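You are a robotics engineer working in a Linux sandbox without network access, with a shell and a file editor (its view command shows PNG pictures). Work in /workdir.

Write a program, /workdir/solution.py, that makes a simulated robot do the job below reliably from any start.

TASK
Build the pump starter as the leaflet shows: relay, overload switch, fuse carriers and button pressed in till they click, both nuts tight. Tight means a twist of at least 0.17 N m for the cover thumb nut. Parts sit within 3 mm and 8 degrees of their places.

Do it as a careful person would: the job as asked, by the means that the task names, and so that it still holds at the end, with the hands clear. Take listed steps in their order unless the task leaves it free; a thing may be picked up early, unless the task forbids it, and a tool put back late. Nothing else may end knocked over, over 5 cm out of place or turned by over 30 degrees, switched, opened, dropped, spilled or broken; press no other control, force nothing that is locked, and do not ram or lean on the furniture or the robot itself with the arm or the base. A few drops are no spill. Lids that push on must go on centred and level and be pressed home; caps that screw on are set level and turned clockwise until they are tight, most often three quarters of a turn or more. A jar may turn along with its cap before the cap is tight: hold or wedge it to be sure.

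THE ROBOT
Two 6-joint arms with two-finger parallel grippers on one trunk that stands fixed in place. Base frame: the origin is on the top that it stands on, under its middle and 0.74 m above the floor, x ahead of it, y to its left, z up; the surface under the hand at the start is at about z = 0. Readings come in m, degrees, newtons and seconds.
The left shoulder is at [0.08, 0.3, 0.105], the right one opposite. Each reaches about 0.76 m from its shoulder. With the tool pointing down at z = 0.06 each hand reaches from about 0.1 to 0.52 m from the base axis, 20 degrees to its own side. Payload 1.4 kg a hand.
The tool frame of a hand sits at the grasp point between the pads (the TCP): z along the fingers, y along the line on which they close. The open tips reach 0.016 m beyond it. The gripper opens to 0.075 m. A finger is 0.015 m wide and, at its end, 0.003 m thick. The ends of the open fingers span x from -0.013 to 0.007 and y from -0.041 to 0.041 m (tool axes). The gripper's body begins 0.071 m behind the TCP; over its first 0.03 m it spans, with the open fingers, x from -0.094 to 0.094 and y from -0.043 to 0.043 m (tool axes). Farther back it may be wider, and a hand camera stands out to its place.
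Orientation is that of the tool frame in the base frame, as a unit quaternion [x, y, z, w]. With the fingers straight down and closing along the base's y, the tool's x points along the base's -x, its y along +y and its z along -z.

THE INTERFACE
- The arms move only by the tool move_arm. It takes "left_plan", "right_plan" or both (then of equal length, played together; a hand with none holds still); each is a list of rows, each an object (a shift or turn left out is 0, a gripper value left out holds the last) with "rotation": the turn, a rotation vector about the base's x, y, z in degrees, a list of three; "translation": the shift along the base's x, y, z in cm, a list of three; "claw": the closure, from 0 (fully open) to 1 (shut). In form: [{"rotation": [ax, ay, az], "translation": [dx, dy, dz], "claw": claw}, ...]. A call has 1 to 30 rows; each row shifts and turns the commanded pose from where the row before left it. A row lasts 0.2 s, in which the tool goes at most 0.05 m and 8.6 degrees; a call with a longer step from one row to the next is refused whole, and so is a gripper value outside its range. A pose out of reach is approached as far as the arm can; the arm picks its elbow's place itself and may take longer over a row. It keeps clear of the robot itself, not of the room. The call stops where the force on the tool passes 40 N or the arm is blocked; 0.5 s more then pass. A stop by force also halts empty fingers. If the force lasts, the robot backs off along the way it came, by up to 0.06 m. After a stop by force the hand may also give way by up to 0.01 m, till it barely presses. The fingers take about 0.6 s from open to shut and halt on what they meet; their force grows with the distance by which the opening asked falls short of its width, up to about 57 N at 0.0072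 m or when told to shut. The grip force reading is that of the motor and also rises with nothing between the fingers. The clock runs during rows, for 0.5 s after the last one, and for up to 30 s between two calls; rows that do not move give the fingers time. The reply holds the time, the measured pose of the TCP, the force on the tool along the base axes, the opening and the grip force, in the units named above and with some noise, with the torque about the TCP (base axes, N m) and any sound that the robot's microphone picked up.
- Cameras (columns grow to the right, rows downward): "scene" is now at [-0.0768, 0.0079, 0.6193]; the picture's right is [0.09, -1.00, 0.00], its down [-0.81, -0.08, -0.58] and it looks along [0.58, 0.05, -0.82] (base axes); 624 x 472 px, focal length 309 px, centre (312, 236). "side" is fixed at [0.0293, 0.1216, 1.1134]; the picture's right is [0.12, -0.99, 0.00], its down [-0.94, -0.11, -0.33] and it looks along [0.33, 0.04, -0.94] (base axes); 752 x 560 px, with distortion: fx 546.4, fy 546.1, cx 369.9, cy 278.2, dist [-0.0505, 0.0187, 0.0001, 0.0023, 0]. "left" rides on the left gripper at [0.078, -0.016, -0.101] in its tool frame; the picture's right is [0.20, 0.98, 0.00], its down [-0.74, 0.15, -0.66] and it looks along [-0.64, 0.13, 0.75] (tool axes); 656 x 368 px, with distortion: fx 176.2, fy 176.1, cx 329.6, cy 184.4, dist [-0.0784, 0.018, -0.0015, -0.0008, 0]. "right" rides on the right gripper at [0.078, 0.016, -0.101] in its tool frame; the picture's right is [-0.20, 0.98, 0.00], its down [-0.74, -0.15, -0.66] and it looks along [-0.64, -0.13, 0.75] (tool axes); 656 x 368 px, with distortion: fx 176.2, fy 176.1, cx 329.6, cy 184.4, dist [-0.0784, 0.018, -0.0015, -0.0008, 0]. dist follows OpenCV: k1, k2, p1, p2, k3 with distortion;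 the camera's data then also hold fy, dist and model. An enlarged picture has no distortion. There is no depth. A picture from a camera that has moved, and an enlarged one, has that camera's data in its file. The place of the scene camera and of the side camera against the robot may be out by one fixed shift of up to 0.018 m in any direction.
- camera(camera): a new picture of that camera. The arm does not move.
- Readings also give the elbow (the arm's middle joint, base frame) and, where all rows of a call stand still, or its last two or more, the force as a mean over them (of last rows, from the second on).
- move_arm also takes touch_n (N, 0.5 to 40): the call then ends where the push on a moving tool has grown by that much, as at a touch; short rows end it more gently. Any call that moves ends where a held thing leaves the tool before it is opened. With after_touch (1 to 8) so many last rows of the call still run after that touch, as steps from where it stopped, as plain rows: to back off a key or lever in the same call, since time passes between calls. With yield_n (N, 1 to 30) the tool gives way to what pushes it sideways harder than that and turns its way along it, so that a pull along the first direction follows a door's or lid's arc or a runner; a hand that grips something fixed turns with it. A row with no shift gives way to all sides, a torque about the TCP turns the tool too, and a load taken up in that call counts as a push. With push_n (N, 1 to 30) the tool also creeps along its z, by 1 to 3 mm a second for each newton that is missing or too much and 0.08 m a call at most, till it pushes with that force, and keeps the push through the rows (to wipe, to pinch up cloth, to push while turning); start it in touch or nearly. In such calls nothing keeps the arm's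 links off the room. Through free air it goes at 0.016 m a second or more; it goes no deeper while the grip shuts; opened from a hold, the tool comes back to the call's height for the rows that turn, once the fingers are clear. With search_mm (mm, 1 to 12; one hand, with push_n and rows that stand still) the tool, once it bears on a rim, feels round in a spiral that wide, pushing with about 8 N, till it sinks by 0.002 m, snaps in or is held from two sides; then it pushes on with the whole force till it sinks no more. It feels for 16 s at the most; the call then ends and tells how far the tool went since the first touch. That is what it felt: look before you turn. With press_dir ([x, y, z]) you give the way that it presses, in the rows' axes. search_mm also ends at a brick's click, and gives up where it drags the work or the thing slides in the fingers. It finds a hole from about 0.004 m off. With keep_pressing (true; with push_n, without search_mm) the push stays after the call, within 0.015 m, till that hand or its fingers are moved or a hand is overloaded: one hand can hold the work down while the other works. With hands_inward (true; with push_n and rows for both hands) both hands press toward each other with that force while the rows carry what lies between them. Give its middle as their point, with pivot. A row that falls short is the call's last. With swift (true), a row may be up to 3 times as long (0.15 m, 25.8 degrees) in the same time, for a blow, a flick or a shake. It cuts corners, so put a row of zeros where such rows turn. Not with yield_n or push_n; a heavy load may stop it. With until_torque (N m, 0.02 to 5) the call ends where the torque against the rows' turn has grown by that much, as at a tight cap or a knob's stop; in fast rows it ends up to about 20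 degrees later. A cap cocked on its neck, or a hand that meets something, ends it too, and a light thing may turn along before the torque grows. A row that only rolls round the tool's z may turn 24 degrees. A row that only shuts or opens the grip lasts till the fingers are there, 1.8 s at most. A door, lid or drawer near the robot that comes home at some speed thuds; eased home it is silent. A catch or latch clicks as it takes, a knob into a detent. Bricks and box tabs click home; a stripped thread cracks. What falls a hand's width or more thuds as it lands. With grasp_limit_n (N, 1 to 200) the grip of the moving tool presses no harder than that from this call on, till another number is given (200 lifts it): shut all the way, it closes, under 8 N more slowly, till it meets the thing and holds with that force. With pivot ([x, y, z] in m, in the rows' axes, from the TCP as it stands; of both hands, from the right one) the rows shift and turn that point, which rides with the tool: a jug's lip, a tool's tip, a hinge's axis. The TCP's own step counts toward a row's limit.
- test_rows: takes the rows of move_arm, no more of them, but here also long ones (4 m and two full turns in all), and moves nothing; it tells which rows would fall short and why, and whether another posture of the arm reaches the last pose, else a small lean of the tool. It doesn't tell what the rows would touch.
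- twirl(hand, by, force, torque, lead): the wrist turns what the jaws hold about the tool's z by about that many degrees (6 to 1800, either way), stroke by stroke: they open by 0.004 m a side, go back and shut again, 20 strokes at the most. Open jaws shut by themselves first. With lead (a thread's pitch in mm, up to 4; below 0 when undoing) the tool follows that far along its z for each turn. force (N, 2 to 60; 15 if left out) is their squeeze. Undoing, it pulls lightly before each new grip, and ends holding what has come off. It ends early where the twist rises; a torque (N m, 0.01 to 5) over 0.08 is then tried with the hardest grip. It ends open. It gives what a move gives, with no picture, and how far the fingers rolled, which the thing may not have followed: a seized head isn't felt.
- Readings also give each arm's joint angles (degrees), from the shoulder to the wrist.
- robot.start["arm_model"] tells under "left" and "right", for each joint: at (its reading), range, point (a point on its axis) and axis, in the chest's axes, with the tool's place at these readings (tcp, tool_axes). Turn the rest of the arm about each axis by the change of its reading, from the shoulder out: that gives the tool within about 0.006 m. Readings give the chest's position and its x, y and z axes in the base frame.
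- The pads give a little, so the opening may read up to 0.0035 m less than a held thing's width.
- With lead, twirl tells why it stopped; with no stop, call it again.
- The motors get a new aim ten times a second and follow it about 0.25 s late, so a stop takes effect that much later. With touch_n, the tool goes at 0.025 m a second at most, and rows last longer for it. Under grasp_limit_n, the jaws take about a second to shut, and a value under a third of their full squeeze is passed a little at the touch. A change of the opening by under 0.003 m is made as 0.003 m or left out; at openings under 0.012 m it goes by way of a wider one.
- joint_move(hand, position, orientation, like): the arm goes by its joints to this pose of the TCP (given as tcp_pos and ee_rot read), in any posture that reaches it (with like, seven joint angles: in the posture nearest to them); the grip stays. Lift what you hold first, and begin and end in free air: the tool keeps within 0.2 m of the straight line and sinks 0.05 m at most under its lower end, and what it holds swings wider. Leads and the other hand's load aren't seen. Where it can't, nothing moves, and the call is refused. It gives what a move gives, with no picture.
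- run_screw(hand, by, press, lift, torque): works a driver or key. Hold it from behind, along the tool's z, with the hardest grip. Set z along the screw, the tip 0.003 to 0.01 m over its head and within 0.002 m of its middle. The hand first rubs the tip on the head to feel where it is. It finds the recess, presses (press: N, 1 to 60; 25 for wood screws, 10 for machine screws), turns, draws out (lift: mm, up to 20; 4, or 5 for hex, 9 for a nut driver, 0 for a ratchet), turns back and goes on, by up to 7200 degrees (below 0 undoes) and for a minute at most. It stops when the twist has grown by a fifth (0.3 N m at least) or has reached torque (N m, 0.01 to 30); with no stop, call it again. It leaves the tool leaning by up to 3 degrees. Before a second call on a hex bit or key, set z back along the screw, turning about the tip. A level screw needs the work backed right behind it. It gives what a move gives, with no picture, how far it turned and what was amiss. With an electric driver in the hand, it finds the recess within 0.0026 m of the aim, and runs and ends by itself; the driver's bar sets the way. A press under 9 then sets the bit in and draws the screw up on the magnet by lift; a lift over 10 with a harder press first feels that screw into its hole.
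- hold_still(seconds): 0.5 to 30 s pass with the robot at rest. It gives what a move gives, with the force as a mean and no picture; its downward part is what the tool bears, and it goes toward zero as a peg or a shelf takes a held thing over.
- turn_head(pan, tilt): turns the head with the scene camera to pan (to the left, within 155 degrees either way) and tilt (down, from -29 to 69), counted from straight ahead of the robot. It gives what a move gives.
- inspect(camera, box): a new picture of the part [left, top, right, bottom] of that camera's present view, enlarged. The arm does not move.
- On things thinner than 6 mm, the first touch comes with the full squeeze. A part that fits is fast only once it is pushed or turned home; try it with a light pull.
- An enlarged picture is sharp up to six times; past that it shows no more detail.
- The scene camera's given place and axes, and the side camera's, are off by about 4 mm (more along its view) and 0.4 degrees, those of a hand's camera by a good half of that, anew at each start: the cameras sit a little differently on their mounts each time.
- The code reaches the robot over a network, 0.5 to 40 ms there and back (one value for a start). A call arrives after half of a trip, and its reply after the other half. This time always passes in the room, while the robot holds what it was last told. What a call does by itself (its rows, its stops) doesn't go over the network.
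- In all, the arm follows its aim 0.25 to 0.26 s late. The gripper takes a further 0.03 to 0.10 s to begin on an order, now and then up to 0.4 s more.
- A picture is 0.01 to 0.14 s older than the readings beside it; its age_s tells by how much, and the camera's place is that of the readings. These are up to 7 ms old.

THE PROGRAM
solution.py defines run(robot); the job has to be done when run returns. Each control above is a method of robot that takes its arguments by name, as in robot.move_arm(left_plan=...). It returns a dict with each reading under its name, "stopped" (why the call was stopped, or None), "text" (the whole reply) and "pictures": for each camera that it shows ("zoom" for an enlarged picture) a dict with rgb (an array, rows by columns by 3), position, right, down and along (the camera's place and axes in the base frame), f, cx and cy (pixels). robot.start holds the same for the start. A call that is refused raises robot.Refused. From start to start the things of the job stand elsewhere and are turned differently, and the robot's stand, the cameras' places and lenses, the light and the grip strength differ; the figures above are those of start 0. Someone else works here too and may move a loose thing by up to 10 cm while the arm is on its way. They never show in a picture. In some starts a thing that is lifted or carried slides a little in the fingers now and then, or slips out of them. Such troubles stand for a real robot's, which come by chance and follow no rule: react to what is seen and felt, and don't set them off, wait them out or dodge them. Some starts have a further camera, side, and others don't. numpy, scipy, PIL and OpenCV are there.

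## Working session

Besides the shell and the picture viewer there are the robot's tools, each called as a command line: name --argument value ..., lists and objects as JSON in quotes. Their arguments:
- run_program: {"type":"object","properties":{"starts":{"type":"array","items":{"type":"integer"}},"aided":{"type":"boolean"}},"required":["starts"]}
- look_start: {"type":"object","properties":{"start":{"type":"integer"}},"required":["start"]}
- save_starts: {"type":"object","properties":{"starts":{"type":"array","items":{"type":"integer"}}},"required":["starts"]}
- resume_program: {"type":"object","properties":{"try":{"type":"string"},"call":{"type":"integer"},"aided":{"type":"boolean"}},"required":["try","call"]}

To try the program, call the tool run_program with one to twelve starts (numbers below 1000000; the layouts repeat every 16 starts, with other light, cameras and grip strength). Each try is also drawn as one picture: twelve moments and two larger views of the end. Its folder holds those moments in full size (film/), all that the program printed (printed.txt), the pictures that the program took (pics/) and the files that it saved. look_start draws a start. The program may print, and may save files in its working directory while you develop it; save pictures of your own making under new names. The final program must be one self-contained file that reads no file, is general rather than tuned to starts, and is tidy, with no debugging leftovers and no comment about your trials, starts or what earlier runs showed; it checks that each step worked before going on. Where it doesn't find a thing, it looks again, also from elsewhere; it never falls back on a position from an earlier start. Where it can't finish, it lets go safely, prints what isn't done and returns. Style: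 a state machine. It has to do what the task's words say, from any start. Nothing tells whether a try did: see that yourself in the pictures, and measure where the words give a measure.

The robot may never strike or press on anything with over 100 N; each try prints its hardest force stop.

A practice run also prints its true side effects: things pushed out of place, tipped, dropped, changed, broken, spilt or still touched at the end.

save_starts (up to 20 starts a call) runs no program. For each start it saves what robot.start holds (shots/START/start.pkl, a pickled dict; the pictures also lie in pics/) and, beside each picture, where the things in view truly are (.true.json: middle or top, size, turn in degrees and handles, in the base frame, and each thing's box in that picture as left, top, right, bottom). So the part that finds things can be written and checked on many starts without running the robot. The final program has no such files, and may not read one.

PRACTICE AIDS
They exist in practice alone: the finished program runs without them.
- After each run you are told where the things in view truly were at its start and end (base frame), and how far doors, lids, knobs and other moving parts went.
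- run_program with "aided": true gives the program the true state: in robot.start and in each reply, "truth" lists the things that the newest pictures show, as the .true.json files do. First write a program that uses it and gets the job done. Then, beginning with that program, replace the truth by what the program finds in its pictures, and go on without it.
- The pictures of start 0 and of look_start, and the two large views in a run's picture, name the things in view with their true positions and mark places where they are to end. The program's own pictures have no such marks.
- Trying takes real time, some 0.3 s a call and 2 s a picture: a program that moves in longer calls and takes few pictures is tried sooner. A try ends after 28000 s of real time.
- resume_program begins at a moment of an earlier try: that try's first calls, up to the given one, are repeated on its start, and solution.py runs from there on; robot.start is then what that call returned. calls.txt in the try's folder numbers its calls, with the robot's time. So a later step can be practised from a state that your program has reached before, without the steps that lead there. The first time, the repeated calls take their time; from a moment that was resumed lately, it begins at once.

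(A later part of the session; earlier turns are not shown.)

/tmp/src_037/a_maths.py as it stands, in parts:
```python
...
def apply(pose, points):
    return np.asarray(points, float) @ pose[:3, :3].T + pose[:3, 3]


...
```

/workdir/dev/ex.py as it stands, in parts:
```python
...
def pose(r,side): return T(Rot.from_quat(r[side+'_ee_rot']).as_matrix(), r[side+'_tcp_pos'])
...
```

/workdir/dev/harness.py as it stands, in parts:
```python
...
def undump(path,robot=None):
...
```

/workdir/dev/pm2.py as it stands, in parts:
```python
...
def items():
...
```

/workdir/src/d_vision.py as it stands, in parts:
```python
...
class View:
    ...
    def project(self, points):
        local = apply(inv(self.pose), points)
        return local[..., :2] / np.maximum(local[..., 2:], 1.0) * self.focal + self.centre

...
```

```bash
cd /workdir; cat dev/harness.py
```

```text
"""dev harness: logs calls, draws fits, pickles the job at every state for resume_program"""
import lib, io, re, traceback
from lib import *
class Spy:
    def __init__(s,robot,n=0):
        s._r=robot; s.start=robot.start; s.Refused=robot.Refused; s.n=n; s.t0=time.time(); s.job=None; s.verbose=True; s.last=None
    def __getattr__(s,name):
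        f=getattr(s._r,name)
        def call(**k):
            if s.n>1400: raise SystemError('call cap')
            s.n+=1; r=f(**k); s.last=r
            if name in('camera','inspect'): return r
            side='left' if 'left_plan' in k or k.get('hand')=='left' else 'right'; rows=k.get(side+'_plan',[])
            tot=np.sum([x.get('translation',[0,0,0]) for x in rows],0)*10 if rows else ''
            opts={a:b for a,b in k.items() if 'plan' not in a and a!='press_dir'}
            snd=[l for l in r['text'].splitlines() if not re.match(r'(time|left|right|chest|head pan|stops so far|stopped in)',l)]
            print(' #%d %s%s n%d'%(s.n,'' if name=='move_arm' else name+' ',side[0],len(rows)),np.round(tot,1) if rows else '',[x['claw'] for x in rows if 'claw' in x][-1:] or '',opts or '','-> t%.0f'%r['time'],np.array(r[side+'_tcp_pos'])*1000,'F',r.get(side+'_mean force') or r[side+'_force'],'T',r[side+'_wrist_torque'],'g%.1f/%.0f'%(r[side+'_finger_gap']*1000,r[side+'_finger_force']),(r['stopped'] or '')[:110],' '.join(snd))
            return r
        return call
def named():
    d={}
    for k,v in vars(lib).items():
        if isinstance(v,(Kind,Body)): d[k]=v
    d.update({'STEP%d'%i:s for i,s in enumerate(STEPS)}); return d
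def dump(obj,path):
    ids={id(v):k for k,v in named().items()}
    class P(pickle.Pickler):
        def persistent_id(s,o): return 'robot' if isinstance(o,Spy) else ids.get(id(o))
    P(open(path,'wb')).dump(obj)
def undump(path,robot=None):
    d=named(); d['robot']=robot
    class U(pickle.Unpickler):
        def persistent_load(s,k): return d[k]
    o=U(open(path,'rb')).load()
    if isinstance(o,tuple):
        for t in o[0].bench.parts: t.__dict__.setdefault('tumbled',False)
        if o[0].transfer: o[0].transfer.__dict__.setdefault('spread',16.); o[0].transfer.__dict__.setdefault('slack',0.)
    return o
def slim(view):
    v=View.__new__(View); v.__dict__.update(view.__dict__); v.tones=v.colours=None; v.blurred={}; return v
def fat(v):
    v.colours=cv2.GaussianBlur(v.rgb.astype(np.float32),(0,0),0.8); v.tones=tone(v.colours); return v
class STUDK: outline=Body([lathe([(2.95,-8.4),(2.95,5.05)],(115,115,115)),lathe([(2.95,5.05),(2.45,5.55)],BLACK)],0.6,relief=0.0)
def watch(spy,keep=True):
    os.makedirs('fits',exist_ok=True); cnt=[0]
    def note(name,view,kind,start,pose,merit,others,extra=''):
        cnt[0]+=1; tag='fits/%04d_%d_%s'%(spy.n,cnt[0]%10,name)
        print('      fit',tag[5:],'%.2f'%merit,six(inv(start)@pose),extra)
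        cv2.imwrite(tag+'.jpg',draw(view,[(kind.body if kind is HOUSING else kind.outline,pose)],others))
        if keep: dump(dict(view=slim(view),kind=kind,start=start,pose=pose,merit=merit,others=[(b,p) for b,p in others if any(b is x for x in FINGERS.values())],
                      things=[(t.kind,t.pose) for t in spy.job.bench.standing() if t.known],arms=[(a.side,a.tool,a.gap,a.held and a.held.kind,a.grip) for a in spy.job.bench.arms]),tag+'.pkl')
    r0=lib.refit
    def refit(view,part,pose,twists,others,*a,**k):
        kind=part.kind; m,p=r0(view,part,pose,twists,others,*a,**k); note(kind.name[:5].strip(),view,kind,pose,p,m,others); return m,p
    lib.refit=refit
    s0=Bench.sight_stud
    def sight_stud(b,arm,seat):
        c0=arm.close_up; got=[]; t0=np.tanh; sc=[]
        def cu(*a): got.append(c0(*a)); return got[-1]
        arm.close_up=cu
        def th(x): y=t0(x); sc.append(y.mean(1).max()); return y
        np.tanh=th
        try: r=s0(b,arm,seat)
        finally: del arm.close_up; np.tanh=t0
        note('stud',got[0],STUDK,seat,r,sc[-1],[]); return r
    Bench.sight_stud=sight_stud
    h0=Bench.landmark_in
    def landmark_in(b,view,*a,**k):
        f=h0(b,view,*a,**k); L=b.landmark; note('hous' if L is b.housing else 'lid',view,L.kind,L.pose,f.pose,f.score,view.among(b.scene(L)),f.count); return f
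    Bench.landmark_in=landmark_in
def go(robot,resume=None,state=None,until=None,patch=None,keep=True,script=None):
    spy=Spy(robot); os.makedirs('st',exist_ok=True)
    try:
        if resume:
            run,call=resume; f=sorted(glob.glob('/workdir/runs/%s*/st/%04d_*.pkl'%(run,call)))[-1]
            job,name=undump(f,spy); spy.n=call; name=state or name
            for a in job.bench.arms: a.__dict__.setdefault('drag',np.zeros(6)); a.__dict__.setdefault('grip_merit',0.0); a.__dict__.setdefault('clicked',False)
            for k_ in ('states','tries'): job.__dict__.setdefault(k_,0)
            for t in job.bench.parts: t.__dict__.setdefault('belief',0.0)
        else: job=Job(spy); name='survey'
        spy.job=job; watch(spy,keep); k=[0]
        if patch: patch(job)
        for sname in STATES:
            def wrap(fn,sname):
                def w(self):
                    k[0]+=1
                    print('[%d] %.0fs %s'%(spy.n,time.time()-spy.t0,sname.upper()),self.todo and self.step.kind.name,
                          '%s cost %.0f final %s tilt %.0f'%(self.arm.side,self.transfer.cost,self.transfer.final,angle_between(self.transfer.grasp[:3,2],-Z)) if sname in('approach','present','set_down') else six(inv(self.transfer.target)@self.arm.tool@self.arm.grip) if sname in('aim','retry','seat','click','thread','release') else six(inv(self.transfer.target)@self.part.pose)[:3] if sname=='tighten' else '',flush=True)
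                    dump((self,sname),'st/%04d_%03d.pkl'%(spy.n,k[0]))
                    if until and until(self,sname): return None
                    return fn(self)
                return w
            setattr(Job,sname,wrap(getattr(Job,sname),sname))
        script(job,spy) if script else job.run(getattr(job,name))
    except Exception: print(traceback.format_exc())
    print('END %.0fs calls %d'%(time.time()-spy.t0,spy.n)); print(' '*2500)
import glob
STATES=[n for n in 'survey calibrate choose look_round approach grip set_down present aim hook insert retry withdraw seat click thread tighten release check recover finish give_up put_back tap take_out review'.split() if hasattr(Job,n)]
```

```bash
cd /workdir/dev; export OMP_NUM_THREADS=1 OPENBLAS_NUM_THREADS=1; cat > t22.py <<'E'
from harness import *
def face(v,p,half,axis,sign,px=4):
    o=[i for i in range(3) if i!=axis]; u,w=np.meshgrid(np.arange(-half[o[0]]-2,half[o[0]]+2,1/px),np.arange(half[o[1]]+2,-half[o[1]]-2,-1/px))
    P=np.zeros((*u.shape,3)); P[...,axis]=sign*half[axis]; P[...,o[0]]=u*(-sign if axis==1 else sign); P[...,o[1]]=w
    return cv2.remap(v.rgb[...,::-1],*np.float32(v.project(apply(p,P.reshape(-1,3))).reshape(*u.shape,2)).transpose(2,0,1),cv2.INTER_CUBIC)
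ims=[]
for D in sorted(glob.glob('/workdir/runs/03[37]_*')):
    best=None
    for f in sorted(glob.glob(D+'/fits/*termi*.pkl'))[:12]:
        d=undump(f); s=apply(inv(d['pose']),d['view'].pose[:3,3]); s/=norm(s)
        if d['merit']>0.6 and (best is None or abs(s[1])>best[0]): best=abs(s[1]),d,np.sign(s[1]),f
    if best:
        print(D[-11:],round(best[0],2),best[3][-18:])
        ims.append(cv2.resize(face(best[1]['view'],best[1]['pose'],best[1]['kind'].half,1,best[2],3),(160,80)))
ims=(ims+[np.zeros((80,160,3),np.uint8)]*24)[:24]
cv2.imwrite('/tmp/a.png',np.vstack([np.hstack(ims[i:i+6]) for i in range(0,24,6)]))
E
python t22.py
```

```text
033_start16 0.14 s/0089_3_termi.pkl
033_start18 0.1 s/0069_7_termi.pkl
033_start19 0.13 s/0072_8_termi.pkl
033_start20 0.14 s/0074_8_termi.pkl
033_start21 0.13 s/0065_6_termi.pkl
033_start22 0.13 s/0063_6_termi.pkl
033_start23 0.14 s/0075_9_termi.pkl
033_start24 0.12 s/0065_6_termi.pkl
033_start25 0.14 s/0074_9_termi.pkl
033_start26 0.13 s/0091_2_termi.pkl
033_start27 0.13 s/0087_4_termi.pkl
033_start28 0.12 s/0068_2_termi.pkl
037_start29 0.14 s/0063_5_termi.pkl
037_start31 0.14 s/0071_9_termi.pkl
037_start32 0.13 s/0064_5_termi.pkl
037_start33 0.16 s/0074_8_termi.pkl
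037_start34 0.11 s/0072_9_termi.pkl
037_start35 0.15 s/0081_0_termi.pkl
037_start36 0.14 s/0092_0_termi.pkl
037_start39 0.13 s/0070_9_termi.pkl
037_start40 0.13 s/0092_4_termi.pkl
037_start42 0.12 s/0092_2_termi.pkl
037_start44 0.13 s/0070_9_termi.pkl
037_start46 0.14 s/0073_0_termi.pkl
```

View /tmp/a.png

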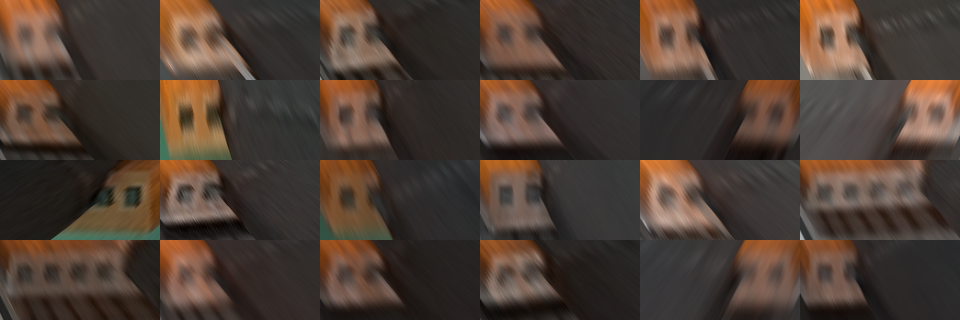

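```bash
cd /workdir/dev; export OMP_NUM_THREADS=1 OPENBLAS_NUM_THREADS=1; cat > t23.py <<'E'
from harness import *
def face(v,p,half,axis,sign,px=4):
    o=[i for i in range(3) if i!=axis]; u,w=np.meshgrid(np.arange(-half[o[0]]-2,half[o[0]]+2,1/px),np.arange(half[o[1]]+2,-half[o[1]]-2,-1/px))
    P=np.zeros((*u.shape,3)); P[...,axis]=sign*half[axis]; P[...,o[0]]=u*(-sign if axis==1 else sign); P[...,o[1]]=w
    return cv2.remap(v.rgb[...,::-1],*np.float32(v.project(apply(p,P.reshape(-1,3))).reshape(*u.shape,2)).transpose(2,0,1),cv2.INTER_CUBIC)
ims=[]
for D in sorted(glob.glob('/workdir/runs/037_*')):
    fs=sorted(glob.glob(D+'/fits/*.pkl')); last=max(f[-18:].split('/')[-1][:4] for f in fs if 'termi' in f)
    best={1:None,-1:None}
    for f in fs:
        n=os.path.basename(f)
        if 'hous' not in n or n[:4]<=last: continue
        d=undump(f); p=d['pose']@STEPS[0].seat; s=apply(inv(p),d['view'].pose[:3,3]); s/=norm(s); g=int(np.sign(s[1]))
        if best[g] is None or abs(s[1])>best[g][0]: best[g]=abs(s[1]),d['view'],p
    print(D[-11:],[b and round(b[0],2) for b in best.values()])
    for g,b in best.items(): ims.append(cv2.resize(face(b[1],b[2],TERMINAL.half,1,g,3),(160,80)) if b else np.zeros((80,160,3),np.uint8))
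cv2.imwrite('/tmp/a.png',np.vstack([np.hstack(ims[i:i+6]) for i in range(0,24,6)]))
E
python t23.py
```

```text
037_start29 [np.float64(0.14), np.float64(0.52)]
037_start31 [np.float64(0.08), np.float64(0.52)]
037_start32 [np.float64(0.43), np.float64(0.52)]
037_start33 [np.float64(0.29), np.float64(0.51)]
037_start34 [None, np.float64(0.54)]
037_start35 [None, None]
037_start36 [np.float64(0.46), np.float64(0.54)]
037_start39 [None, np.float64(0.53)]
037_start40 [np.float64(0.47), np.float64(0.52)]
037_start42 [None, np.float64(0.53)]
037_start44 [np.float64(0.19), np.float64(0.53)]
037_start46 [None, np.float64(0.51)]
```

View /tmp/a.png

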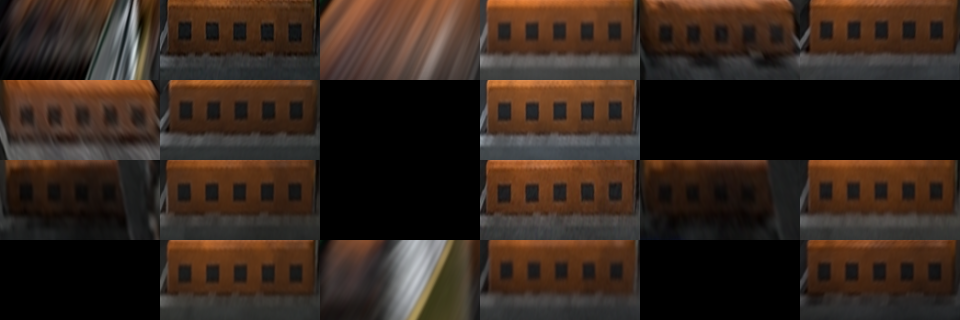

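```bash
cd /workdir; ./build.sh; cat src/a_maths.py src/b_solids.py src/d_vision.py
```

```text
2318 solution.py
"""Assembles the pump starter of the leaflet with two arms and their cameras.

Lengths are in millimetres and angles in degrees; a pose is a 4 x 4 matrix. Every thing is known
by a model made of convex solids, whose edges are fitted to the pictures. The arms' readings are
corrected by what the hand cameras see, and each part is measured in the fingers before it is set
in. The class Job at the end is the state machine that goes through the leaflet.
"""
import functools
import itertools

import cv2
import numpy as np
from scipy.optimize import least_squares
from scipy.sparse.csgraph import dijkstra
from scipy.spatial import ConvexHull, cKDTree
from scipy.spatial.transform import Rotation

# --------------------------------------------------------------------------------------------
# Poses
# --------------------------------------------------------------------------------------------

X, Y, Z = np.eye(3)
inv = np.linalg.inv
norm = np.linalg.norm


def shift(x=0.0, y=0.0, z=0.0):
    pose = np.eye(4)
    pose[:3, 3] = x, y, z
    return pose


def turn(vector):
    """The pose of a turn by a rotation vector in degrees."""
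    pose = np.eye(4)
    pose[:3, :3] = cv2.Rodrigues(np.radians(np.asarray(vector, float)))[0]
    return pose


def rx(angle):
    return turn(X * angle)


def ry(angle):
    return turn(Y * angle)


def rz(angle):
    return turn(Z * angle)


def frame(x_axis, y_axis, z_axis, origin):
    pose = np.eye(4)
    pose[:3] = np.column_stack([x_axis, y_axis, z_axis, origin])
    return pose


def apply(pose, points):
    return np.asarray(points, float) @ pose[:3, :3].T + pose[:3, 3]


def turn_between(start, goal):
    """The rotation vector that takes one pose's axes to the other's."""
    return np.degrees(Rotation.from_matrix(goal[:3, :3] @ start[:3, :3].T).as_rotvec())


def blend(start, goal, share):
    pose = turn(turn_between(start, goal) * share) @ start
    pose[:3, 3] = start[:3, 3] + share * (goal[:3, 3] - start[:3, 3])
    return pose


def heading(vector):
    return float(np.degrees(np.arctan2(vector[1], vector[0])))


def angle_between(a, b):
    return float(np.degrees(np.arctan2(norm(np.cross(a, b)), np.dot(a, b))))


def aligned(pose, vector, goal):
    """The pose turned about its origin by the least turn that takes a vector to the goal."""
    axis = np.cross(vector, goal)
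    turned = turn(axis / (norm(axis) + 1e-12) * angle_between(vector, goal)) @ pose
    turned[:3, 3] = pose[:3, 3]
    return turned


def freedoms(pose, shifts=(0, 0, 0), turns=(0, 0, 0)):
    """Twists along and about a pose's axes, each as large as the doubt about it."""
    twists = [np.r_[0, 0, 0, pose[:3, i] * size] for i, size in enumerate(shifts) if size]
    for i, size in enumerate(turns):
        if size:
            axis = pose[:3, i] * np.radians(size)
            twists.append(np.r_[axis, np.cross(pose[:3, 3], axis)])
    return twists


def screw(twist):
    """The pose that a twist (radians, mm) leads to."""
    angle = norm(twist[:3])
    pose = turn(np.degrees(twist[:3]))
    pose[:3, 3] = twist[3:]
    if angle > 1e-9:
        once = np.cross(twist[:3], twist[3:])
        pose[:3, 3] += (1 - np.cos(angle)) / angle ** 2 * once
        pose[:3, 3] += (angle - np.sin(angle)) / angle ** 3 * np.cross(twist[:3], once)
    return pose


# --------------------------------------------------------------------------------------------
# Models: bodies made of convex solids
# --------------------------------------------------------------------------------------------


class Solid:
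    """A convex piece of one colour. One without a colour only hides what lies behind it."""

    def __init__(self, points, colour=None, traced=True):
        self.points = np.asarray(points, float)
        self.colour = None if colour is None else np.array(colour, float)
        hull = ConvexHull(self.points)
        _, first, face = np.unique(hull.equations.round(4) + 0.0, axis=0,
                                   return_index=True, return_inverse=True)
        self.planes, self.triangles = hull.equations[first], self.points[hull.simplices]
        self.edges = []
        if traced and colour is not None:
            for i, neighbours in enumerate(hull.neighbors):
                for k, j in enumerate(neighbours):
                    if i < j and face[i] != face[j]:
                        self.edges.append((*np.delete(hull.simplices[i], k), face[i], face[j]))

    def distance(self, points):
        """A lower bound of each point's distance from the solid; negative inside."""
        return (points @ self.planes[:, :3].T + self.planes[:, 3]).max(1)

    def entry(self, origin, rays):
        """How far along each ray the solid begins (infinity for a miss), and the face there."""
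        slope = rays @ self.planes[:, :3].T
        slope[np.abs(slope) < 1e-12] = 1e-12
        reach = -(self.planes[:, :3] @ origin + self.planes[:, 3]) / slope
        entering = np.where(slope < 0, reach, -np.inf)
        face = entering.argmax(1)
        near = entering[np.arange(len(rays)), face]
        far = np.where(slope > 0, reach, np.inf).min(1)
        return np.where((near < far) & (near > 0), near, np.inf), face


class Body:
    """A rigid set of solids, with sample points along the edges that a picture may show.

    berth is the room that it needs beyond its own size when it moves. relief is how much lighter
    its upper faces are taken to be; without any, only outlines and changes of colour are edges.
    """

    def __init__(self, solids, spacing=1.0, berth=0.0, relief=0.36):
        self.solids, self.berth, self.relief = solids, berth, relief
        self.points = np.vstack([s.points for s in solids])
        self.low, self.high = self.points.min(0), self.points.max(0)
        self.starts = np.cumsum([0] + [len(s.points) for s in solids])
        rows = []
        for solid, start in zip(solids, self.starts):
            for a, b, left, right in solid.edges:
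                length = norm(solid.points[a] - solid.points[b])
                count = int(round(length / spacing + 0.1))
                rows += [(start + a, start + b, (k + 0.5) / count, *solid.planes[left, :3],
                          *solid.planes[right, :3]) for k in range(count)]
        rows = np.array(rows).reshape(-1, 9)
        self.ends, self.share = rows[:, :2].astype(int), rows[:, 2:3]
        self.tangents = self.points[self.ends[:, 1]] - self.points[self.ends[:, 0]]
        self.samples = self.points[self.ends[:, 0]] + self.share * self.tangents
        self.tangents /= norm(self.tangents, axis=1, keepdims=True)
        self.faces = rows[:, 3:6], rows[:, 6:9]

    def cloud(self, spacing):
        """Points about that far apart all over the outside."""
        points = [self.points]
        for a, b, c in np.vstack([solid.triangles for solid in self.solids]):
            counts = [int(norm(side) / spacing * 1.5) + 2 for side in (b - a, c - a)]
            u, v = np.array(list(itertools.product(*(np.linspace(0, 1, n) for n in counts)))).T
            points.append((a + np.outer(u, b - a) + np.outer(v, c - a))[u + v < 1.001])
        points = np.vstack(points)
        points = points[np.all([solid.distance(points) > -0.2 for solid in self.solids], 0)]
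        points = points[np.argsort(-points[:, 2], kind="stable")]
        return points[np.unique(np.floor(points / spacing), axis=0, return_index=True)[1]]


def clearance(pieces, cloud, enough=40.0):
    """The least room, up to enough, that moving (body, pose) pieces have from a cloud of points."""
    least = enough
    for body, pose in pieces:
        near = (cloud - pose[:3, 3]) @ pose[:3, :3]
        for axis in range(3):
            near = near[np.abs(near[:, axis] - (body.low[axis] + body.high[axis]) / 2)
                        < (body.high[axis] - body.low[axis]) / 2 + max(least, 0) + body.berth]
        if len(near):
            least = min(least, *(solid.distance(near).min() - body.berth for solid in body.solids))
    return least


def altitude(pieces):
    """The least room that (body, pose or poses) pieces have above the mat."""
    return np.min([(pose[..., 2, :3] @ body.points.T).min(-1) + pose[..., 2, 3] - body.berth
                   for body, pose in pieces], 0)


def block(xs, ys, zs, colour=None, bevel=0.0, traced=True):
    """A box between the given bounds, with all edges bevelled."""
    corners = np.array(list(itertools.product(xs, ys, zs)), float)
    if bevel:
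        inward = np.sign(corners.mean(0) - corners) * bevel
        corners = np.vstack([corners + inward * (1 - axis) for axis in (X, Y, Z)])
    return Solid(corners, colour, traced)


def lathe(profile, colour=None, at=(0, 0), sides=24, traced=True):
    """A convex turned piece from (radius, height) pairs."""
    angles = np.arange(sides) * 2 * np.pi / sides
    return Solid([(at[0] + r * np.cos(a), at[1] + r * np.sin(a), z)
                  for r, z in profile for a in angles], colour, traced)


def rim(outline, profile, colour):
    """A wall round an opening; outline(grow) gives its corners, profile (grow, height) pairs."""
    rings = [np.c_[outline(grow), np.full(len(outline(grow)), z)] for grow, z in profile]
    return [Solid([ring[j] for ring in rings for j in (i - 1, i)], colour)
            for i in range(len(rings[0]))]


def oblong(x, y, half_x, half_y):
    signs = np.array([(-1, -1), (1, -1), (1, 1), (-1, 1)])
    return lambda grow: (x, y) + signs * (half_x + grow, half_y + grow)


def circle(x, y, radius, sides=24):
    angles = np.arange(sides) * 2 * np.pi / sides
    return lambda grow: (x, y) + (radius + grow) * np.c_[np.cos(angles), np.sin(angles)]


# --------------------------------------------------------------------------------------------
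# Pictures, and fitting models to them
# --------------------------------------------------------------------------------------------

MAT = np.array([75.0, 135, 108])
INDEPENDENT_EDGES = 200
OPPONENT = np.array([[0.33, 0.34, 0.33], [0.7, -0.7, 0.0], [0.4, 0.4, -0.8]], np.float32)


def tone(rgb):
    """Log brightness and two log colour ratios: edges in them don't depend on the light."""
    return np.log(np.asarray(rgb, np.float32) + 20) @ OPPONENT.T


def picture_pose(picture):
    return frame(picture["right"], picture["down"], picture["along"],
                 np.asarray(picture["position"]) * 1000)


class View:
    """A picture without distortion, and the pose that its camera is believed to have."""

    def __init__(self, picture, mat=None):
        self.rgb = np.asarray(picture["rgb"])
        self.given = self.pose = picture_pose(picture)
        self.focal = np.array([picture["f"], picture.get("fy", picture["f"])], float)
        self.centre = np.array([picture["cx"], picture["cy"]], float) - 0.5
        self.size = np.array(self.rgb.shape[1::-1])
        if picture.get("dist") is not None:
            lens = np.r_[np.c_[np.diag(self.focal), self.centre], [Z]]
            self.rgb = cv2.undistort(self.rgb, lens, np.asarray(picture["dist"], float))
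        self.colours = cv2.GaussianBlur(self.rgb.astype(np.float32), (0, 0), 0.8)
        self.tones = tone(self.colours)
        self.mat = mat_tone(self) if mat is None else mat
        self.blurred = {}

    def project(self, points):
        local = apply(inv(self.pose), points)
        return local[..., :2] / np.maximum(local[..., 2:], 1.0) * self.focal + self.centre

    def rays(self, pixels):
        """Directions through these pixels, one unit deep."""
        flat = (np.asarray(pixels, float) - self.centre) / self.focal
        return np.c_[flat, np.ones(len(flat))] @ self.pose[:3, :3].T

    def on_level(self, pixels, height):
        rays = self.rays(pixels)
        return self.pose[:3, 3] + rays * (height - self.pose[2, 3]) / np.minimum(rays[:, 2:], -0.02)

    def depth(self, points):
        return (np.asarray(points) - self.pose[:3, 3]) @ self.pose[:3, 2]

    def shows(self, pixels, margin=3):
        return ((pixels > margin) & (pixels < self.size - 1 - margin)).all(-1)

    def among(self, scene):
        """Those of a scene's (body, pose) that may be in the picture."""
        def inside(body, pose):
            points = apply(pose, body.points)
            pixels = self.project(points)
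            return self.depth(points).max() > 0 and (pixels.max(0) > 0).all() and (pixels.min(0) < self.size).all()

        return [piece for piece in scene if inside(*piece)]

    def sample(self, pixels, image=None):
        pixels = np.asarray(pixels, np.float32)
        return cv2.remap(self.tones if image is None else image, pixels[..., 0], pixels[..., 1],
                         cv2.INTER_LINEAR, borderMode=cv2.BORDER_REPLICATE)

    def render(self, pixels, scene):
        """The depth and expected colour at these pixels; scene is a list of (body, pose)."""
        rays = self.rays(pixels)
        depth = np.full(len(rays), np.inf)
        colour = np.tile(MAT, (len(rays), 1))
        for body, pose in scene:
            outline = self.project(apply(pose, body.points))
            lows = np.minimum.reduceat(outline, body.starts[:-1])
            highs = np.maximum.reduceat(outline, body.starts[:-1])
            near = np.flatnonzero(((pixels >= lows.min(0)) & (pixels <= highs.max(0))).all(1))
            origin, local = apply(inv(pose), self.pose[:3, 3]), rays[near] @ pose[:3, :3]
            u, v = pixels[near].T
            for solid, low, high in zip(body.solids, lows, highs):
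                inside = np.flatnonzero((u >= low[0]) & (u <= high[0]) & (v >= low[1]) & (v <= high[1]))
                if len(inside):
                    reach, face = solid.entry(origin, local[inside])
                    hit = reach < depth[near[inside]]
                    where = near[inside[hit]]
                    depth[where] = reach[hit]
                    up = solid.planes[face[hit], :3] @ pose[2, :3]
                    shade = 0.75 + body.relief * (np.maximum(up, -0.4)[:, None] - 0.3)
                    colour[where] = np.nan if solid.colour is None else solid.colour * shade
        return depth, colour


class Edges:
    """The edges of a body that a view should show, with the change of tone across each.

    Beside a vivid colour, what is of unknown colour counts as grey; elsewhere it gives no edge.
    """

    def __init__(self, view, body, pose, others=()):
        sight = apply(inv(pose), view.pose[:3, 3]) - body.samples
        left, right = ((face * sight).sum(1) > 0 for face in body.faces)
        creased = (body.faces[0] * body.faces[1]).sum(1) < 0.9
        points = apply(pose, body.samples)
        pixels, depth = view.project(points), view.depth(points)
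        index = np.flatnonzero(((left != right) | (left & creased)) & view.shows(pixels) & (depth > 20))
        points, pixels, depth = points[index], pixels[index], depth[index]
        along = view.project(points + 0.1 * body.tangents[index] @ pose[:3, :3].T) - pixels
        across = np.c_[-along[:, 1], along[:, 0]] / (norm(along, axis=1, keepdims=True) + 1e-9)
        probes = np.vstack([pixels + side * across for side in (-0.1, 0.1, -1.5, 1.5)])
        reach, colour = view.render(probes, [(body, pose), *others])
        reach, tones = reach.reshape(4, -1), tone(colour).reshape(4, -1, 3)
        opposite = tones[[1, 0, 3, 2]]
        tones = np.where(np.isnan(tones) & (norm(opposite[..., 1:], axis=2, keepdims=True) > 0.5), opposite * X, tones)
        change = tones[3] - tones[2]
        contrast = norm(np.nan_to_num(change), axis=1)
        seen = (reach[:2] > depth - 0.2 - depth / view.focal[0]).any(0)
        keep = seen & (contrast > 0.16) & (np.nan_to_num((tones[1] - tones[0]) * change).sum(1) > 0.01)
        self.view, self.index = view, index[keep]
        self.points, self.pixels, self.across = points[keep], pixels[keep], across[keep]
        self.change, self.contrast = change[keep] / contrast[keep, None], contrast[keep]

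    def __len__(self):
        return len(self.index)

    def profiles(self, reach):
        """How well the picture matches each edge, for each whole-pixel offset across it.

        Where the hue changes, it doesn't matter which side is the lighter one.
        """
        steps = np.arange(-reach - 1, reach + 2)[None, :, None]
        line = self.pixels[:, None] + steps * self.across[:, None]
        along = (self.across[:, ::-1] * (1.5, -1.5))[:, None]
        colours = sum(self.view.sample(line + side * along, self.view.colours) for side in (-1, 0, 1)) / 3
        change = (colours[:, 2:] - colours[:, :-2]) / (colours.mean(1, keepdims=True) + 20) @ OPPONENT.T
        light, hue = change[..., 0], (change[..., 1:] * self.change[:, None, 1:]).sum(2)
        vivid = norm(self.change[:, 1:], axis=1, keepdims=True)
        lighter_or_darker = np.clip(0.6 * np.abs(light) * vivid, 0, 1.2 * np.maximum(hue, 0))
        return np.where((vivid > 0.5) & (vivid * self.contrast[:, None] > 0.14),
                        (hue + lighter_or_darker) / np.maximum(vivid, 0.5), hue + light * self.change[:, :1])

    def candidates(self, reach):
        """The offsets of the peaks across each edge, and how much each is like the edge."""
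        match = self.profiles(reach + 1)
        before, here, after = match[:, :-2], match[:, 1:-1], match[:, 2:]
        peak = (here > before) & (here >= after) & (here > 0.03)
        fine = 0.5 * (before - after) / np.minimum(before - 2 * here + after, -1e-6)
        likeness = np.where(peak, here / (0.25 * self.contrast[:, None] + 0.03), 0)
        likeness = np.minimum(likeness, 2.0) ** 2
        best = np.argsort(-likeness, axis=1)[:, :6]
        offsets = np.arange(-reach, reach + 1) + np.clip(fine, -0.5, 0.5)
        return np.take_along_axis(offsets, best, 1), np.take_along_axis(likeness, best, 1)

    def slopes(self, twists):
        """Pixels of movement across each edge for one unit of each twist."""
        moved = [self.points + 0.01 * (np.cross(t[:3], self.points) + t[3:]) for t in twists]
        return np.column_stack([((self.view.project(m) - self.pixels) * self.across).sum(1) * 100
                                for m in moved])


def assign(offsets, likeness, expected, blur):
    """Softly pairs each edge with the peaks near where it is expected: offset and certainty."""
    odds = likeness * np.exp(-0.5 * ((offsets - expected[:, None]) / blur) ** 2)
    total = odds.sum(1)
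    return (odds * offsets).sum(1) / (total + 1e-9), total / (total + 0.15)


class Fit:
    """Where a body was found: its pose, the share of its edges that match, and their number."""

    def __init__(self, pose, score=0.0, count=0):
        self.pose, self.score, self.count = pose, score, count


def fit(views, body, pose, twists, others=(), reaches=(16, 6, 3), attached=()):
    """Moves a body along the twists until its edges lie on those of the pictures.

    others stay where they are and only hide or back the body; attached (body, pose in the
    body's frame) do the same but move with it. reaches are the search widths in pixels.
    """
    twists = np.array(twists)
    amounts, result = np.zeros(len(twists)), Fit(pose)
    for reach in reaches:
        now = screw(amounts @ twists) @ pose
        scene = [*others, *((part, now @ place) for part, place in attached)]
        edges = [e for e in (Edges(view, body, now, scene) for view in views) if len(e)]
        if sum(map(len, edges)) < 12:
            return Fit(pose)
        offsets, likeness = map(np.vstack, zip(*(e.candidates(reach) for e in edges)))
        slopes = np.vstack([e.slopes(twists) for e in edges])
        step = np.zeros(len(twists))
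        for blur in np.geomspace(0.6 * reach, max(0.8, 0.12 * reach), 10):
            target, certainty = assign(offsets, likeness, slopes @ step, blur)
            weights = certainty / (2 * blur ** 2) * min(1, INDEPENDENT_EDGES / len(offsets))
            information = slopes.T @ (weights[:, None] * slopes)
            step = np.linalg.solve(information + np.eye(len(twists)),
                                   slopes.T @ (weights * target) - amounts)
        amounts = amounts + step
        score = assign(offsets, likeness, slopes @ step, 0.8)[1].mean()
        result = Fit(screw(amounts @ twists) @ pose, score, len(offsets))
    return result


def slide(view, body, pose, reach, others=()):
    """The shift in pixels, up to reach, at which the picture best matches the body's edges."""
    edges = Edges(view, body, pose, others)
    if len(edges) < 12:
        return np.zeros(2), 0.0
    stride = max(1, round(reach / 14))
    if stride not in view.blurred:
        view.blurred[stride] = cv2.GaussianBlur(view.tones, (0, 0), 0.6 * stride)
    tones = view.blurred[stride]
    some = slice(None, None, max(1, len(edges) // 350))
    grid = np.arange(-reach, reach + 1, stride)
    shifts = np.array(list(itertools.product(grid, grid)))
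    middle = edges.pixels[some, None] + shifts
    span = edges.across[some, None] * (0.6 * stride + 0.6)
    change = view.sample(middle + span, tones) - view.sample(middle - span, tones)
    match = (change * edges.change[some, None]).sum(2) / (0.4 * edges.contrast[some, None] + 0.03)
    scores = np.clip(match, -0.5, 1).mean(0)
    return shifts[scores.argmax()].astype(float), float(scores.max())


def swing(view, point, pixels):
    """The turn about the camera that moves a point by so many pixels in the picture."""
    before = point - view.pose[:3, 3]
    after = view.rays([view.project(point) + pixels])[0]
    axis = np.cross(before, after)
    about = shift(*view.pose[:3, 3])
    return about @ turn(axis / (norm(axis) + 1e-12) * angle_between(before, after)) @ inv(about)
```

```bash
cd /workdir; cat src/e_kinematics.py src/f_search.py
```

```text
# --------------------------------------------------------------------------------------------
# The robot's build
# --------------------------------------------------------------------------------------------

SIGN = {"left": 1, "right": -1}
LOWEST = np.array([-148.0, -88, 2, -88, 2, -118])
HIGHEST = np.array([173.0, 118, 175, 88, 178, 118])
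UPPER_ARM, FOREARM, WRIST, HAND = 264.0, (245.0, 60.0), 74.0, (44.0, 166.3)
OPEN_GAP, TIP = 75.0, 15.2
DOWN = ry(180)


def shoulder(side):
    return np.array([60.0, 300.0 * SIGN[side], 105.0])


def hinge(axis, angles, origin=(0, 0, 0)):
    """Poses turned about a coordinate axis, one for each angle."""
    angles = np.radians(angles)
    poses = np.zeros(np.shape(angles) + (4, 4))
    a, b = (axis + 1) % 3, (axis + 2) % 3
    poses[..., axis, axis] = poses[..., 3, 3] = 1
    poses[..., a, a] = poses[..., b, b] = np.cos(angles)
    poses[..., b, a] = np.sin(angles)
    poses[..., a, b] = -np.sin(angles)
    poses[..., :3, 3] = origin
    return poses


def links(side, joints):
    """The poses of the six links and of the tool, for one or many sets of joint angles."""
    q, sign = np.moveaxis(np.asarray(joints, float), -1, 0), SIGN[side]
    steps = (hinge(2, -sign * q[0], shoulder(side)), hinge(1, q[1], (20, 0, 0)),
             hinge(1, q[2] - 90, (0, 0, UPPER_ARM)), hinge(1, q[3] - 90, (FOREARM[0], 0, FOREARM[1])),
             hinge(0, sign * (q[4] - 90), (0, 0, -WRIST)), hinge(2, sign * q[5]),
             shift(-HAND[0], 0, -HAND[1]) @ DOWN)
    return list(itertools.accumulate(steps, np.matmul))


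def joints_for(side, poses):
    """The joint angles for one or many tool poses; not a number where the arm is too short."""
    sign = SIGN[side]
    wrist = poses[..., :3, 3] - HAND[0] * poses[..., :3, 0] - HAND[1] * poses[..., :3, 2] - shoulder(side)
    yaw = np.degrees(np.arctan2(wrist[..., 1], wrist[..., 0]))
    local = hinge(2, -yaw) @ poses
    pitch = np.arctan2(-local[..., 0, 2], -local[..., 2, 2])
    lean = np.degrees(np.arcsin(np.clip(local[..., 1, 2], -1, 1)))
    rest = hinge(0, -lean) @ hinge(1, -np.degrees(pitch)) @ local @ DOWN
    roll = np.degrees(np.arctan2(rest[..., 1, 0], rest[..., 0, 0]))
    out = np.hypot(wrist[..., 0], wrist[..., 1]) + WRIST * np.sin(pitch) - 20
    up = wrist[..., 2] + WRIST * np.cos(pitch)
    length = np.hypot(*FOREARM)
    cosine = (out ** 2 + up ** 2 - UPPER_ARM ** 2 - length ** 2) / (2 * UPPER_ARM * length)
    bend = np.arccos(np.where(np.abs(cosine) < 1, cosine, np.nan))
    lift = np.degrees(np.arctan2(out, up) - np.arctan2(length * np.sin(bend), UPPER_ARM + length * np.cos(bend)))
    elbow = np.degrees(bend + np.arctan2(FOREARM[1], FOREARM[0]))
    return np.stack([-sign * yaw, lift, elbow, np.degrees(pitch) + 180 - lift - elbow,
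                     90 + sign * lean, sign * roll], -1)


def gravity_torques(side, chain):
    """About how hard the arm's own weight loads each joint, in N m."""
    weights = ((1, (0, 0, 132), 11.8), (2, (120, 0, 54), 8.3), (3, (0, 0, -50), 4.5),
               (4, (0, 0, -5), 3.4), (5, (0, 0, -65), 6.9))
    torques = np.zeros(chain[0].shape[:-2] + (6,))
    for joint, axis, sign in ((1, 1, 1), (2, 1, 1), (3, 1, 1), (4, 0, SIGN[side])):
        about = chain[joint][..., :3, axis] * sign
        for link, centre, weight in weights[joint - 1:]:
            lever = (chain[link] @ (*centre, 1) - chain[joint][..., 3]) / 1000
            torques[..., joint] += weight * (lever[..., 0] * about[..., 1] - lever[..., 1] * about[..., 0])
    return torques


def finger_body(sign):
    """One finger in the tool's frame, with its pad at y = 0."""
    def level(z, back, inner, outer, heel):
        return [(x, sign * y, z) for x, y in ((back, inner), (5.7, inner), (5.7, outer), (back, inner + heel))]

    levels = [level(TIP, -5.8, 0.1, 2.95, 1.2), level(-6.4, -23.1, 0.1, 6.4, 2),
              level(-28, -45.1, 2.2, 14.3, 3), level(-42, -63, 3.5, 21, 12),
              level(-53, -94, 4.5, 28, 23), level(-76, -94, 4.5, 28, 23)]
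    return Body([Solid(a + b, (52, 52, 56) if i < 2 else None)
                 for i, (a, b) in enumerate(zip(levels, levels[1:]))])


def palm_body(side):
    """The gripper's body and its camera, in the tool's frame."""
    y = -17 * SIGN[side]
    stalk = [(x, v + dy, z + dz) for x, v, z in ((-18, 0, -125), (85, y, -119))
             for dy in (-6, 6) for dz in (-6, 6)]
    cube = apply(shift(89, y, -114) @ rz(-11 * SIGN[side]) @ ry(-41),
                 list(itertools.product((-12, 12), repeat=3)))
    return Body([block((-94, 8), (-48, 48), (-95, -69)), block((-94, -70), (-17, 17), (-113, -95)),
                 lathe([(31, -200), (31, -95)], None, (-HAND[0], 0), 10), Solid(stalk), Solid(cube)], berth=3)


FINGERS = {sign: finger_body(sign) for sign in (-1, 1)}
PALMS = {side: palm_body(side) for side in SIGN}
LIMBS = {1: Body([block((-38, 38), (-50, 50), (-35, 300))], berth=7),
         2: Body([block((-38, 60), (-50, 50), (-38, 90)), block((60, 275), (-36, 36), (22, 92))], berth=10),
         3: Body([block((-38, 70), (-40, 40), (-108, 32))], berth=8)}
STAND = Body([lathe([(50, 0), (50, 30), (26, 45)], sides=12),
              Solid(apply(ry(-15), lathe([(26, 0), (26, 450)], sides=12).points))]
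             + [solid for y in (-300, 300) for solid in (
                 block((22, 98), (y - 102, y + 102), (0, 22)), lathe([(50, 0), (50, 135)], None, (60, y), 12))],
             berth=13)


def fingers_at(tool, gap):
    return [(body, tool @ shift(0, sign * gap / 2, 0)) for sign, body in FINGERS.items()]


OPEN_HANDS = {side: np.vstack([apply(pose, body.cloud(12))
                               for body, pose in [*fingers_at(np.eye(4), OPEN_GAP), (palm, np.eye(4))]])
              for side, palm in PALMS.items()}


def own_room(side, joints, enough):
    """The room, up to enough, that the open hand has from the stand and from its own upper arm."""
    chain = links(side, joints)
    return clearance([(STAND, np.eye(4)), (LIMBS[1], chain[1])], apply(chain[-1], OPEN_HANDS[side]), enough)


# --------------------------------------------------------------------------------------------
# Finding things in a picture
# --------------------------------------------------------------------------------------------

COLOUR_ANGLES = np.radians([245, 84, 62, 28])


def mat_tone(view):
    """The tone of the mat, which fills much of a whole picture."""
    tones = view.tones[::4, ::4].reshape(-1, 3)
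    green = tones[(tones[:, 1] < -0.13) & (np.abs(tones[:, 2]) < 0.12)]
    return np.median(green, 0) if len(green) > 200 else tone(MAT)


def hues(tones, mat):
    """Which of the hues each tone is nearest to."""
    table = np.vstack([mat[1:], mat[1:] + (-0.1, 0.07), mat[1:] * 0.15,
                       0.42 * np.c_[np.cos(COLOUR_ANGLES), np.sin(COLOUR_ANGLES)]])
    colour = tones[..., 1:] * 0.5 / np.maximum(norm(tones[..., 1:], axis=-1, keepdims=True), 0.5)
    found = (colour @ table.T - (table ** 2).sum(1) / 2).argmax(-1)
    return np.where((found == MAT_HUE) & (tones[..., 0] < mat[0] - 0.6), NO_HUE, found)


def pixel_grid(low, high, step):
    u, v = np.meshgrid(*(np.arange(a, b, step, dtype=np.float32) for a, b in zip(low, high)))
    return np.stack([u, v], -1)


def hue_picture(view, scene):
    """The hue of each pixel; -1 where a known thing is in the way."""
    found = hues(view.tones, view.mat)
    grid = pixel_grid((0, 0), view.size, 2)
    hidden = np.isfinite(view.render(grid.reshape(-1, 2), scene)[0]).reshape(grid.shape[:2])
    hidden = cv2.resize(cv2.dilate(hidden.astype(np.uint8), np.ones((2, 2))), None, fx=2, fy=2)
    found[hidden[:view.size[1], :view.size[0]] > 0] = -1
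    return found


def from_above(view, image, height, outside):
    """A picture's values on a level grid over the bench, and the grid's points."""
    flat = pixel_grid((-60, -840), (780, 840), 3)
    points = np.dstack([flat, np.full(flat.shape[:2], height)])
    pixels = view.project(points)
    values = cv2.remap(image.astype(np.float32), *np.float32(pixels).transpose(2, 0, 1), cv2.INTER_NEAREST)
    return np.where(view.shows(pixels, 1) & (view.depth(points) > 30), values, outside), points


def spots(view, hue_of, kind, most=5):
    """Places with a patch of the kind's hue and size, the likeliest first."""
    height, size = kind.patch
    like = hue_of == kind.hue
    if kind.hue == NO_HUE:
        like &= (view.tones[..., 0] > view.mat[0] + 0.1) == (kind is CAPACITOR)
    like, points = from_above(view, like, height, 0.0)
    score = cv2.GaussianBlur(like, (0, 0), size / 5) - cv2.GaussianBlur(like, (0, 0), size / 1.7)
    width = 2 * int(size / 3) + 1
    peaks = (score == cv2.dilate(score, np.ones((width, width)))) & (score > 0.1)
    return points[peaks][np.argsort(-score[peaks])][:most]


def agreement(view, kind, pose, others):
    """The share of a thing's picture that has the right hue; not a number if it is hidden.

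    One face of a coloured thing may be lost in glare.
    """
    outline = view.project(apply(pose, kind.body.points))
    low, high = np.maximum(outline.min(0), 0), np.minimum(outline.max(0), view.size)
    pixels = pixel_grid(low, high, max(1.0, (high - low).max() / 50)).reshape(-1, 2)
    if not len(pixels) or view.depth(pose[:3, 3]) < 30:
        return np.nan
    depth, colour = view.render(pixels, [(kind.body, pose)])
    own = (depth < view.render(pixels, others)[0]) & np.isfinite(colour[:, 0])
    if own.sum() < max(40, 0.2 * np.isfinite(depth).sum()):
        return np.nan
    right = hues(view.sample(pixels[own][None])[0], view.mat) == hues(tone(colour[own]), tone(MAT))
    faces = np.unique(colour[own, 1].round(), return_inverse=True)[1]
    rest = faces != np.bincount(faces, ~right).argmax()
    return max(right.mean(), 0.85 * right[rest].mean() if kind.hue != NO_HUE and rest.mean() > 0.12 else 0)


def matched(edges):
    """The share of edges that the picture has just where they are expected."""
    return assign(*edges.candidates(3), np.zeros(len(edges)), 1.0)[1].mean() if len(edges) else 0.0


def mark_evidence(view, kind, pose, others):
    """From -1 to 1, how surely the mark is at the top of this pose and not at its foot."""
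    evidence = 0.0
    for sign, end in ((1, pose), (-1, pose @ rx(180))):
        sight = view.pose[:3, 3] - apply(end, Z * kind.half[2])
        facing = 0.7 if kind is OVERLOAD else sight @ end[:3, 2] / norm(sight)
        breadth = facing * view.focal[0] / norm(sight)
        edges = Edges(view, kind.mark, end, others) if facing > 0.24 and breadth > 0.6 else ()
        if len(edges) > 5:
            evidence += sign * np.clip((matched(edges) - 0.45) / 0.25, -1, 1) * min(1, len(edges) / 25, breadth / 1.2)
    return np.clip(evidence, -1, 1)


def oriented(part, view, pose, others):
    """The pose, turned end for end if what has been seen of the part's mark says so."""
    if part.kind.marked:
        belief = part.belief + mark_evidence(view, part.kind, pose, others)
        part.belief = min(abs(belief), 1.4)
        return pose @ rx(180) if belief < 0 else pose
    return pose


def on_mat(pose, doubt=8.0):
    """The freedoms of a thing that lies on the mat."""
    return freedoms(shift(*pose[:3, 3]), (doubt, doubt, 0.7), (0, 0, doubt))


def judge(view, kind, found, others):
    """One number for how good a fit is; above 0.6 or so it is the thing."""
    score = found.score
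    if kind is NUT and score:
        score = (score + matched(Edges(view, NUT_IN_SHADOW, found.pose, others))) / 2
    return score * min(1.0, np.nan_to_num(agreement(view, kind, found.pose, others)) + 0.25)


def settled(kind, pose):
    """The pose in which a thing rests on the mat on the side that is lowest in this pose."""
    axis = np.abs(pose[2, :3]).argmax()
    up = pose[:3, axis] * np.sign(pose[2, axis])
    if kind.round and axis < 2:
        up = Z - pose[:3, 2] * pose[2, 2]
    return shift(z=kind.half[axis] - pose[2, 3]) @ aligned(pose, up, Z)


def squared(kind, grip):
    """The pose in the tool's frame that a thing takes when the pads close on it."""
    if kind.round or kind is COVER:
        grip = aligned(grip, grip[:3, 2], grip[:3, 2] * (1, 0, 1))
        return shift(y=-apply(grip, Z * kind.handle[1])[1]) @ grip
    axis = np.abs(grip[1, :3]).argmax()
    return shift(y=-grip[1, 3]) @ aligned(grip, grip[:3, axis], Y * np.sign(grip[1, axis]))


def refit(view, part, pose, twists, others, reach=4.0):
    """The merit and pose of a part that is within reach of a pose."""
    kind, scale = part.kind, view.focal[0] / view.depth(pose[:3, 3])
    found = fit([view], kind.outline, pose, twists, others, [int(scale * size) + 3 for size in (reach, reach / 3, 0)])
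    if kind.marked and judge(view, kind, found, others) > 0.45:
        pose = oriented(part, view, found.pose, others)
        if pose is not found.pose:
            found = fit([view], kind.outline, pose, twists, others, (4, 3))
    return judge(view, kind, found, others), found.pose


def recognise(view, kind, spot, others, rests):
    """The best way for a thing of this kind to lie near the spot: merit and pose."""
    scale = view.focal[0] / view.depth(spot)
    reach, guesses = int(scale * (10 + kind.radius / 5)), []
    for rest in rests:
        upright = abs(rest[2, 2]) > 0.9
        count = 1 if kind.round and upright else 36 if kind is HOUSING or not upright else 18
        for yaw in 10 * np.arange(count):
            pose = shift(*spot[:2]) @ rz(yaw) @ rest
            pixels, score = slide(view, kind.body, pose, reach, others)
            pose[:3, 3] = view.on_level([view.project(pose[:3, 3]) + pixels], pose[2, 3])[0]
            guesses.append((score, pose))
    best = 0.0, None
    for _, pose in sorted(guesses, key=lambda guess: -guess[0])[:5]:
        found = fit([view], kind.body, pose, on_mat(pose), others, (int(3 + scale * kind.radius / 9), 5, 3))
        for option in [found] + ([fit([view], kind.body, found.pose @ rx(180), on_mat(pose), others, (4, 3))]
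                                 if kind.marked else []):
            merit = judge(view, kind, option, others)
            if merit > best[0] and abs(option.pose[2, 2] - pose[2, 2]) < 0.5:
                best = merit, option.pose
    return best


def find_leaflet(view, hue_of, housing):
    """The leaflet's pose, from where its lower part stands out against the mat."""
    across = np.linspace(-195, 195, 9)
    paper = [(x, rise * 0.58, rise) for x in across for rise in (15, 60)]
    round_it = [(x, -15, 0) for x in across] + [(x, y, y * 1.7) for x in (-228, 228) for y in (3, 10, 20)]
    signs = np.r_[np.full(len(paper), -1), np.ones(len(round_it))]
    on_the_mat = np.where(hue_of < 0, 0, np.where(hue_of == MAT_HUE, 1, -1))
    places = np.insert(pixel_grid((-400, 60), (400, 500), 10).reshape(-1, 2), 2, 0, 1)
    best = 0.0, None
    for yaw in range(-45, 46, 3):
        pixels = view.project(apply(housing, places[:, None] + apply(rz(yaw), paper + round_it)))
        scores = (view.sample(pixels, on_the_mat.astype(np.float32)) * view.shows(pixels) * signs).mean(1)
        if scores.max() > best[0]:
            best = scores.max(), housing @ shift(*places[scores.argmax()]) @ rz(yaw)
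    return best
```

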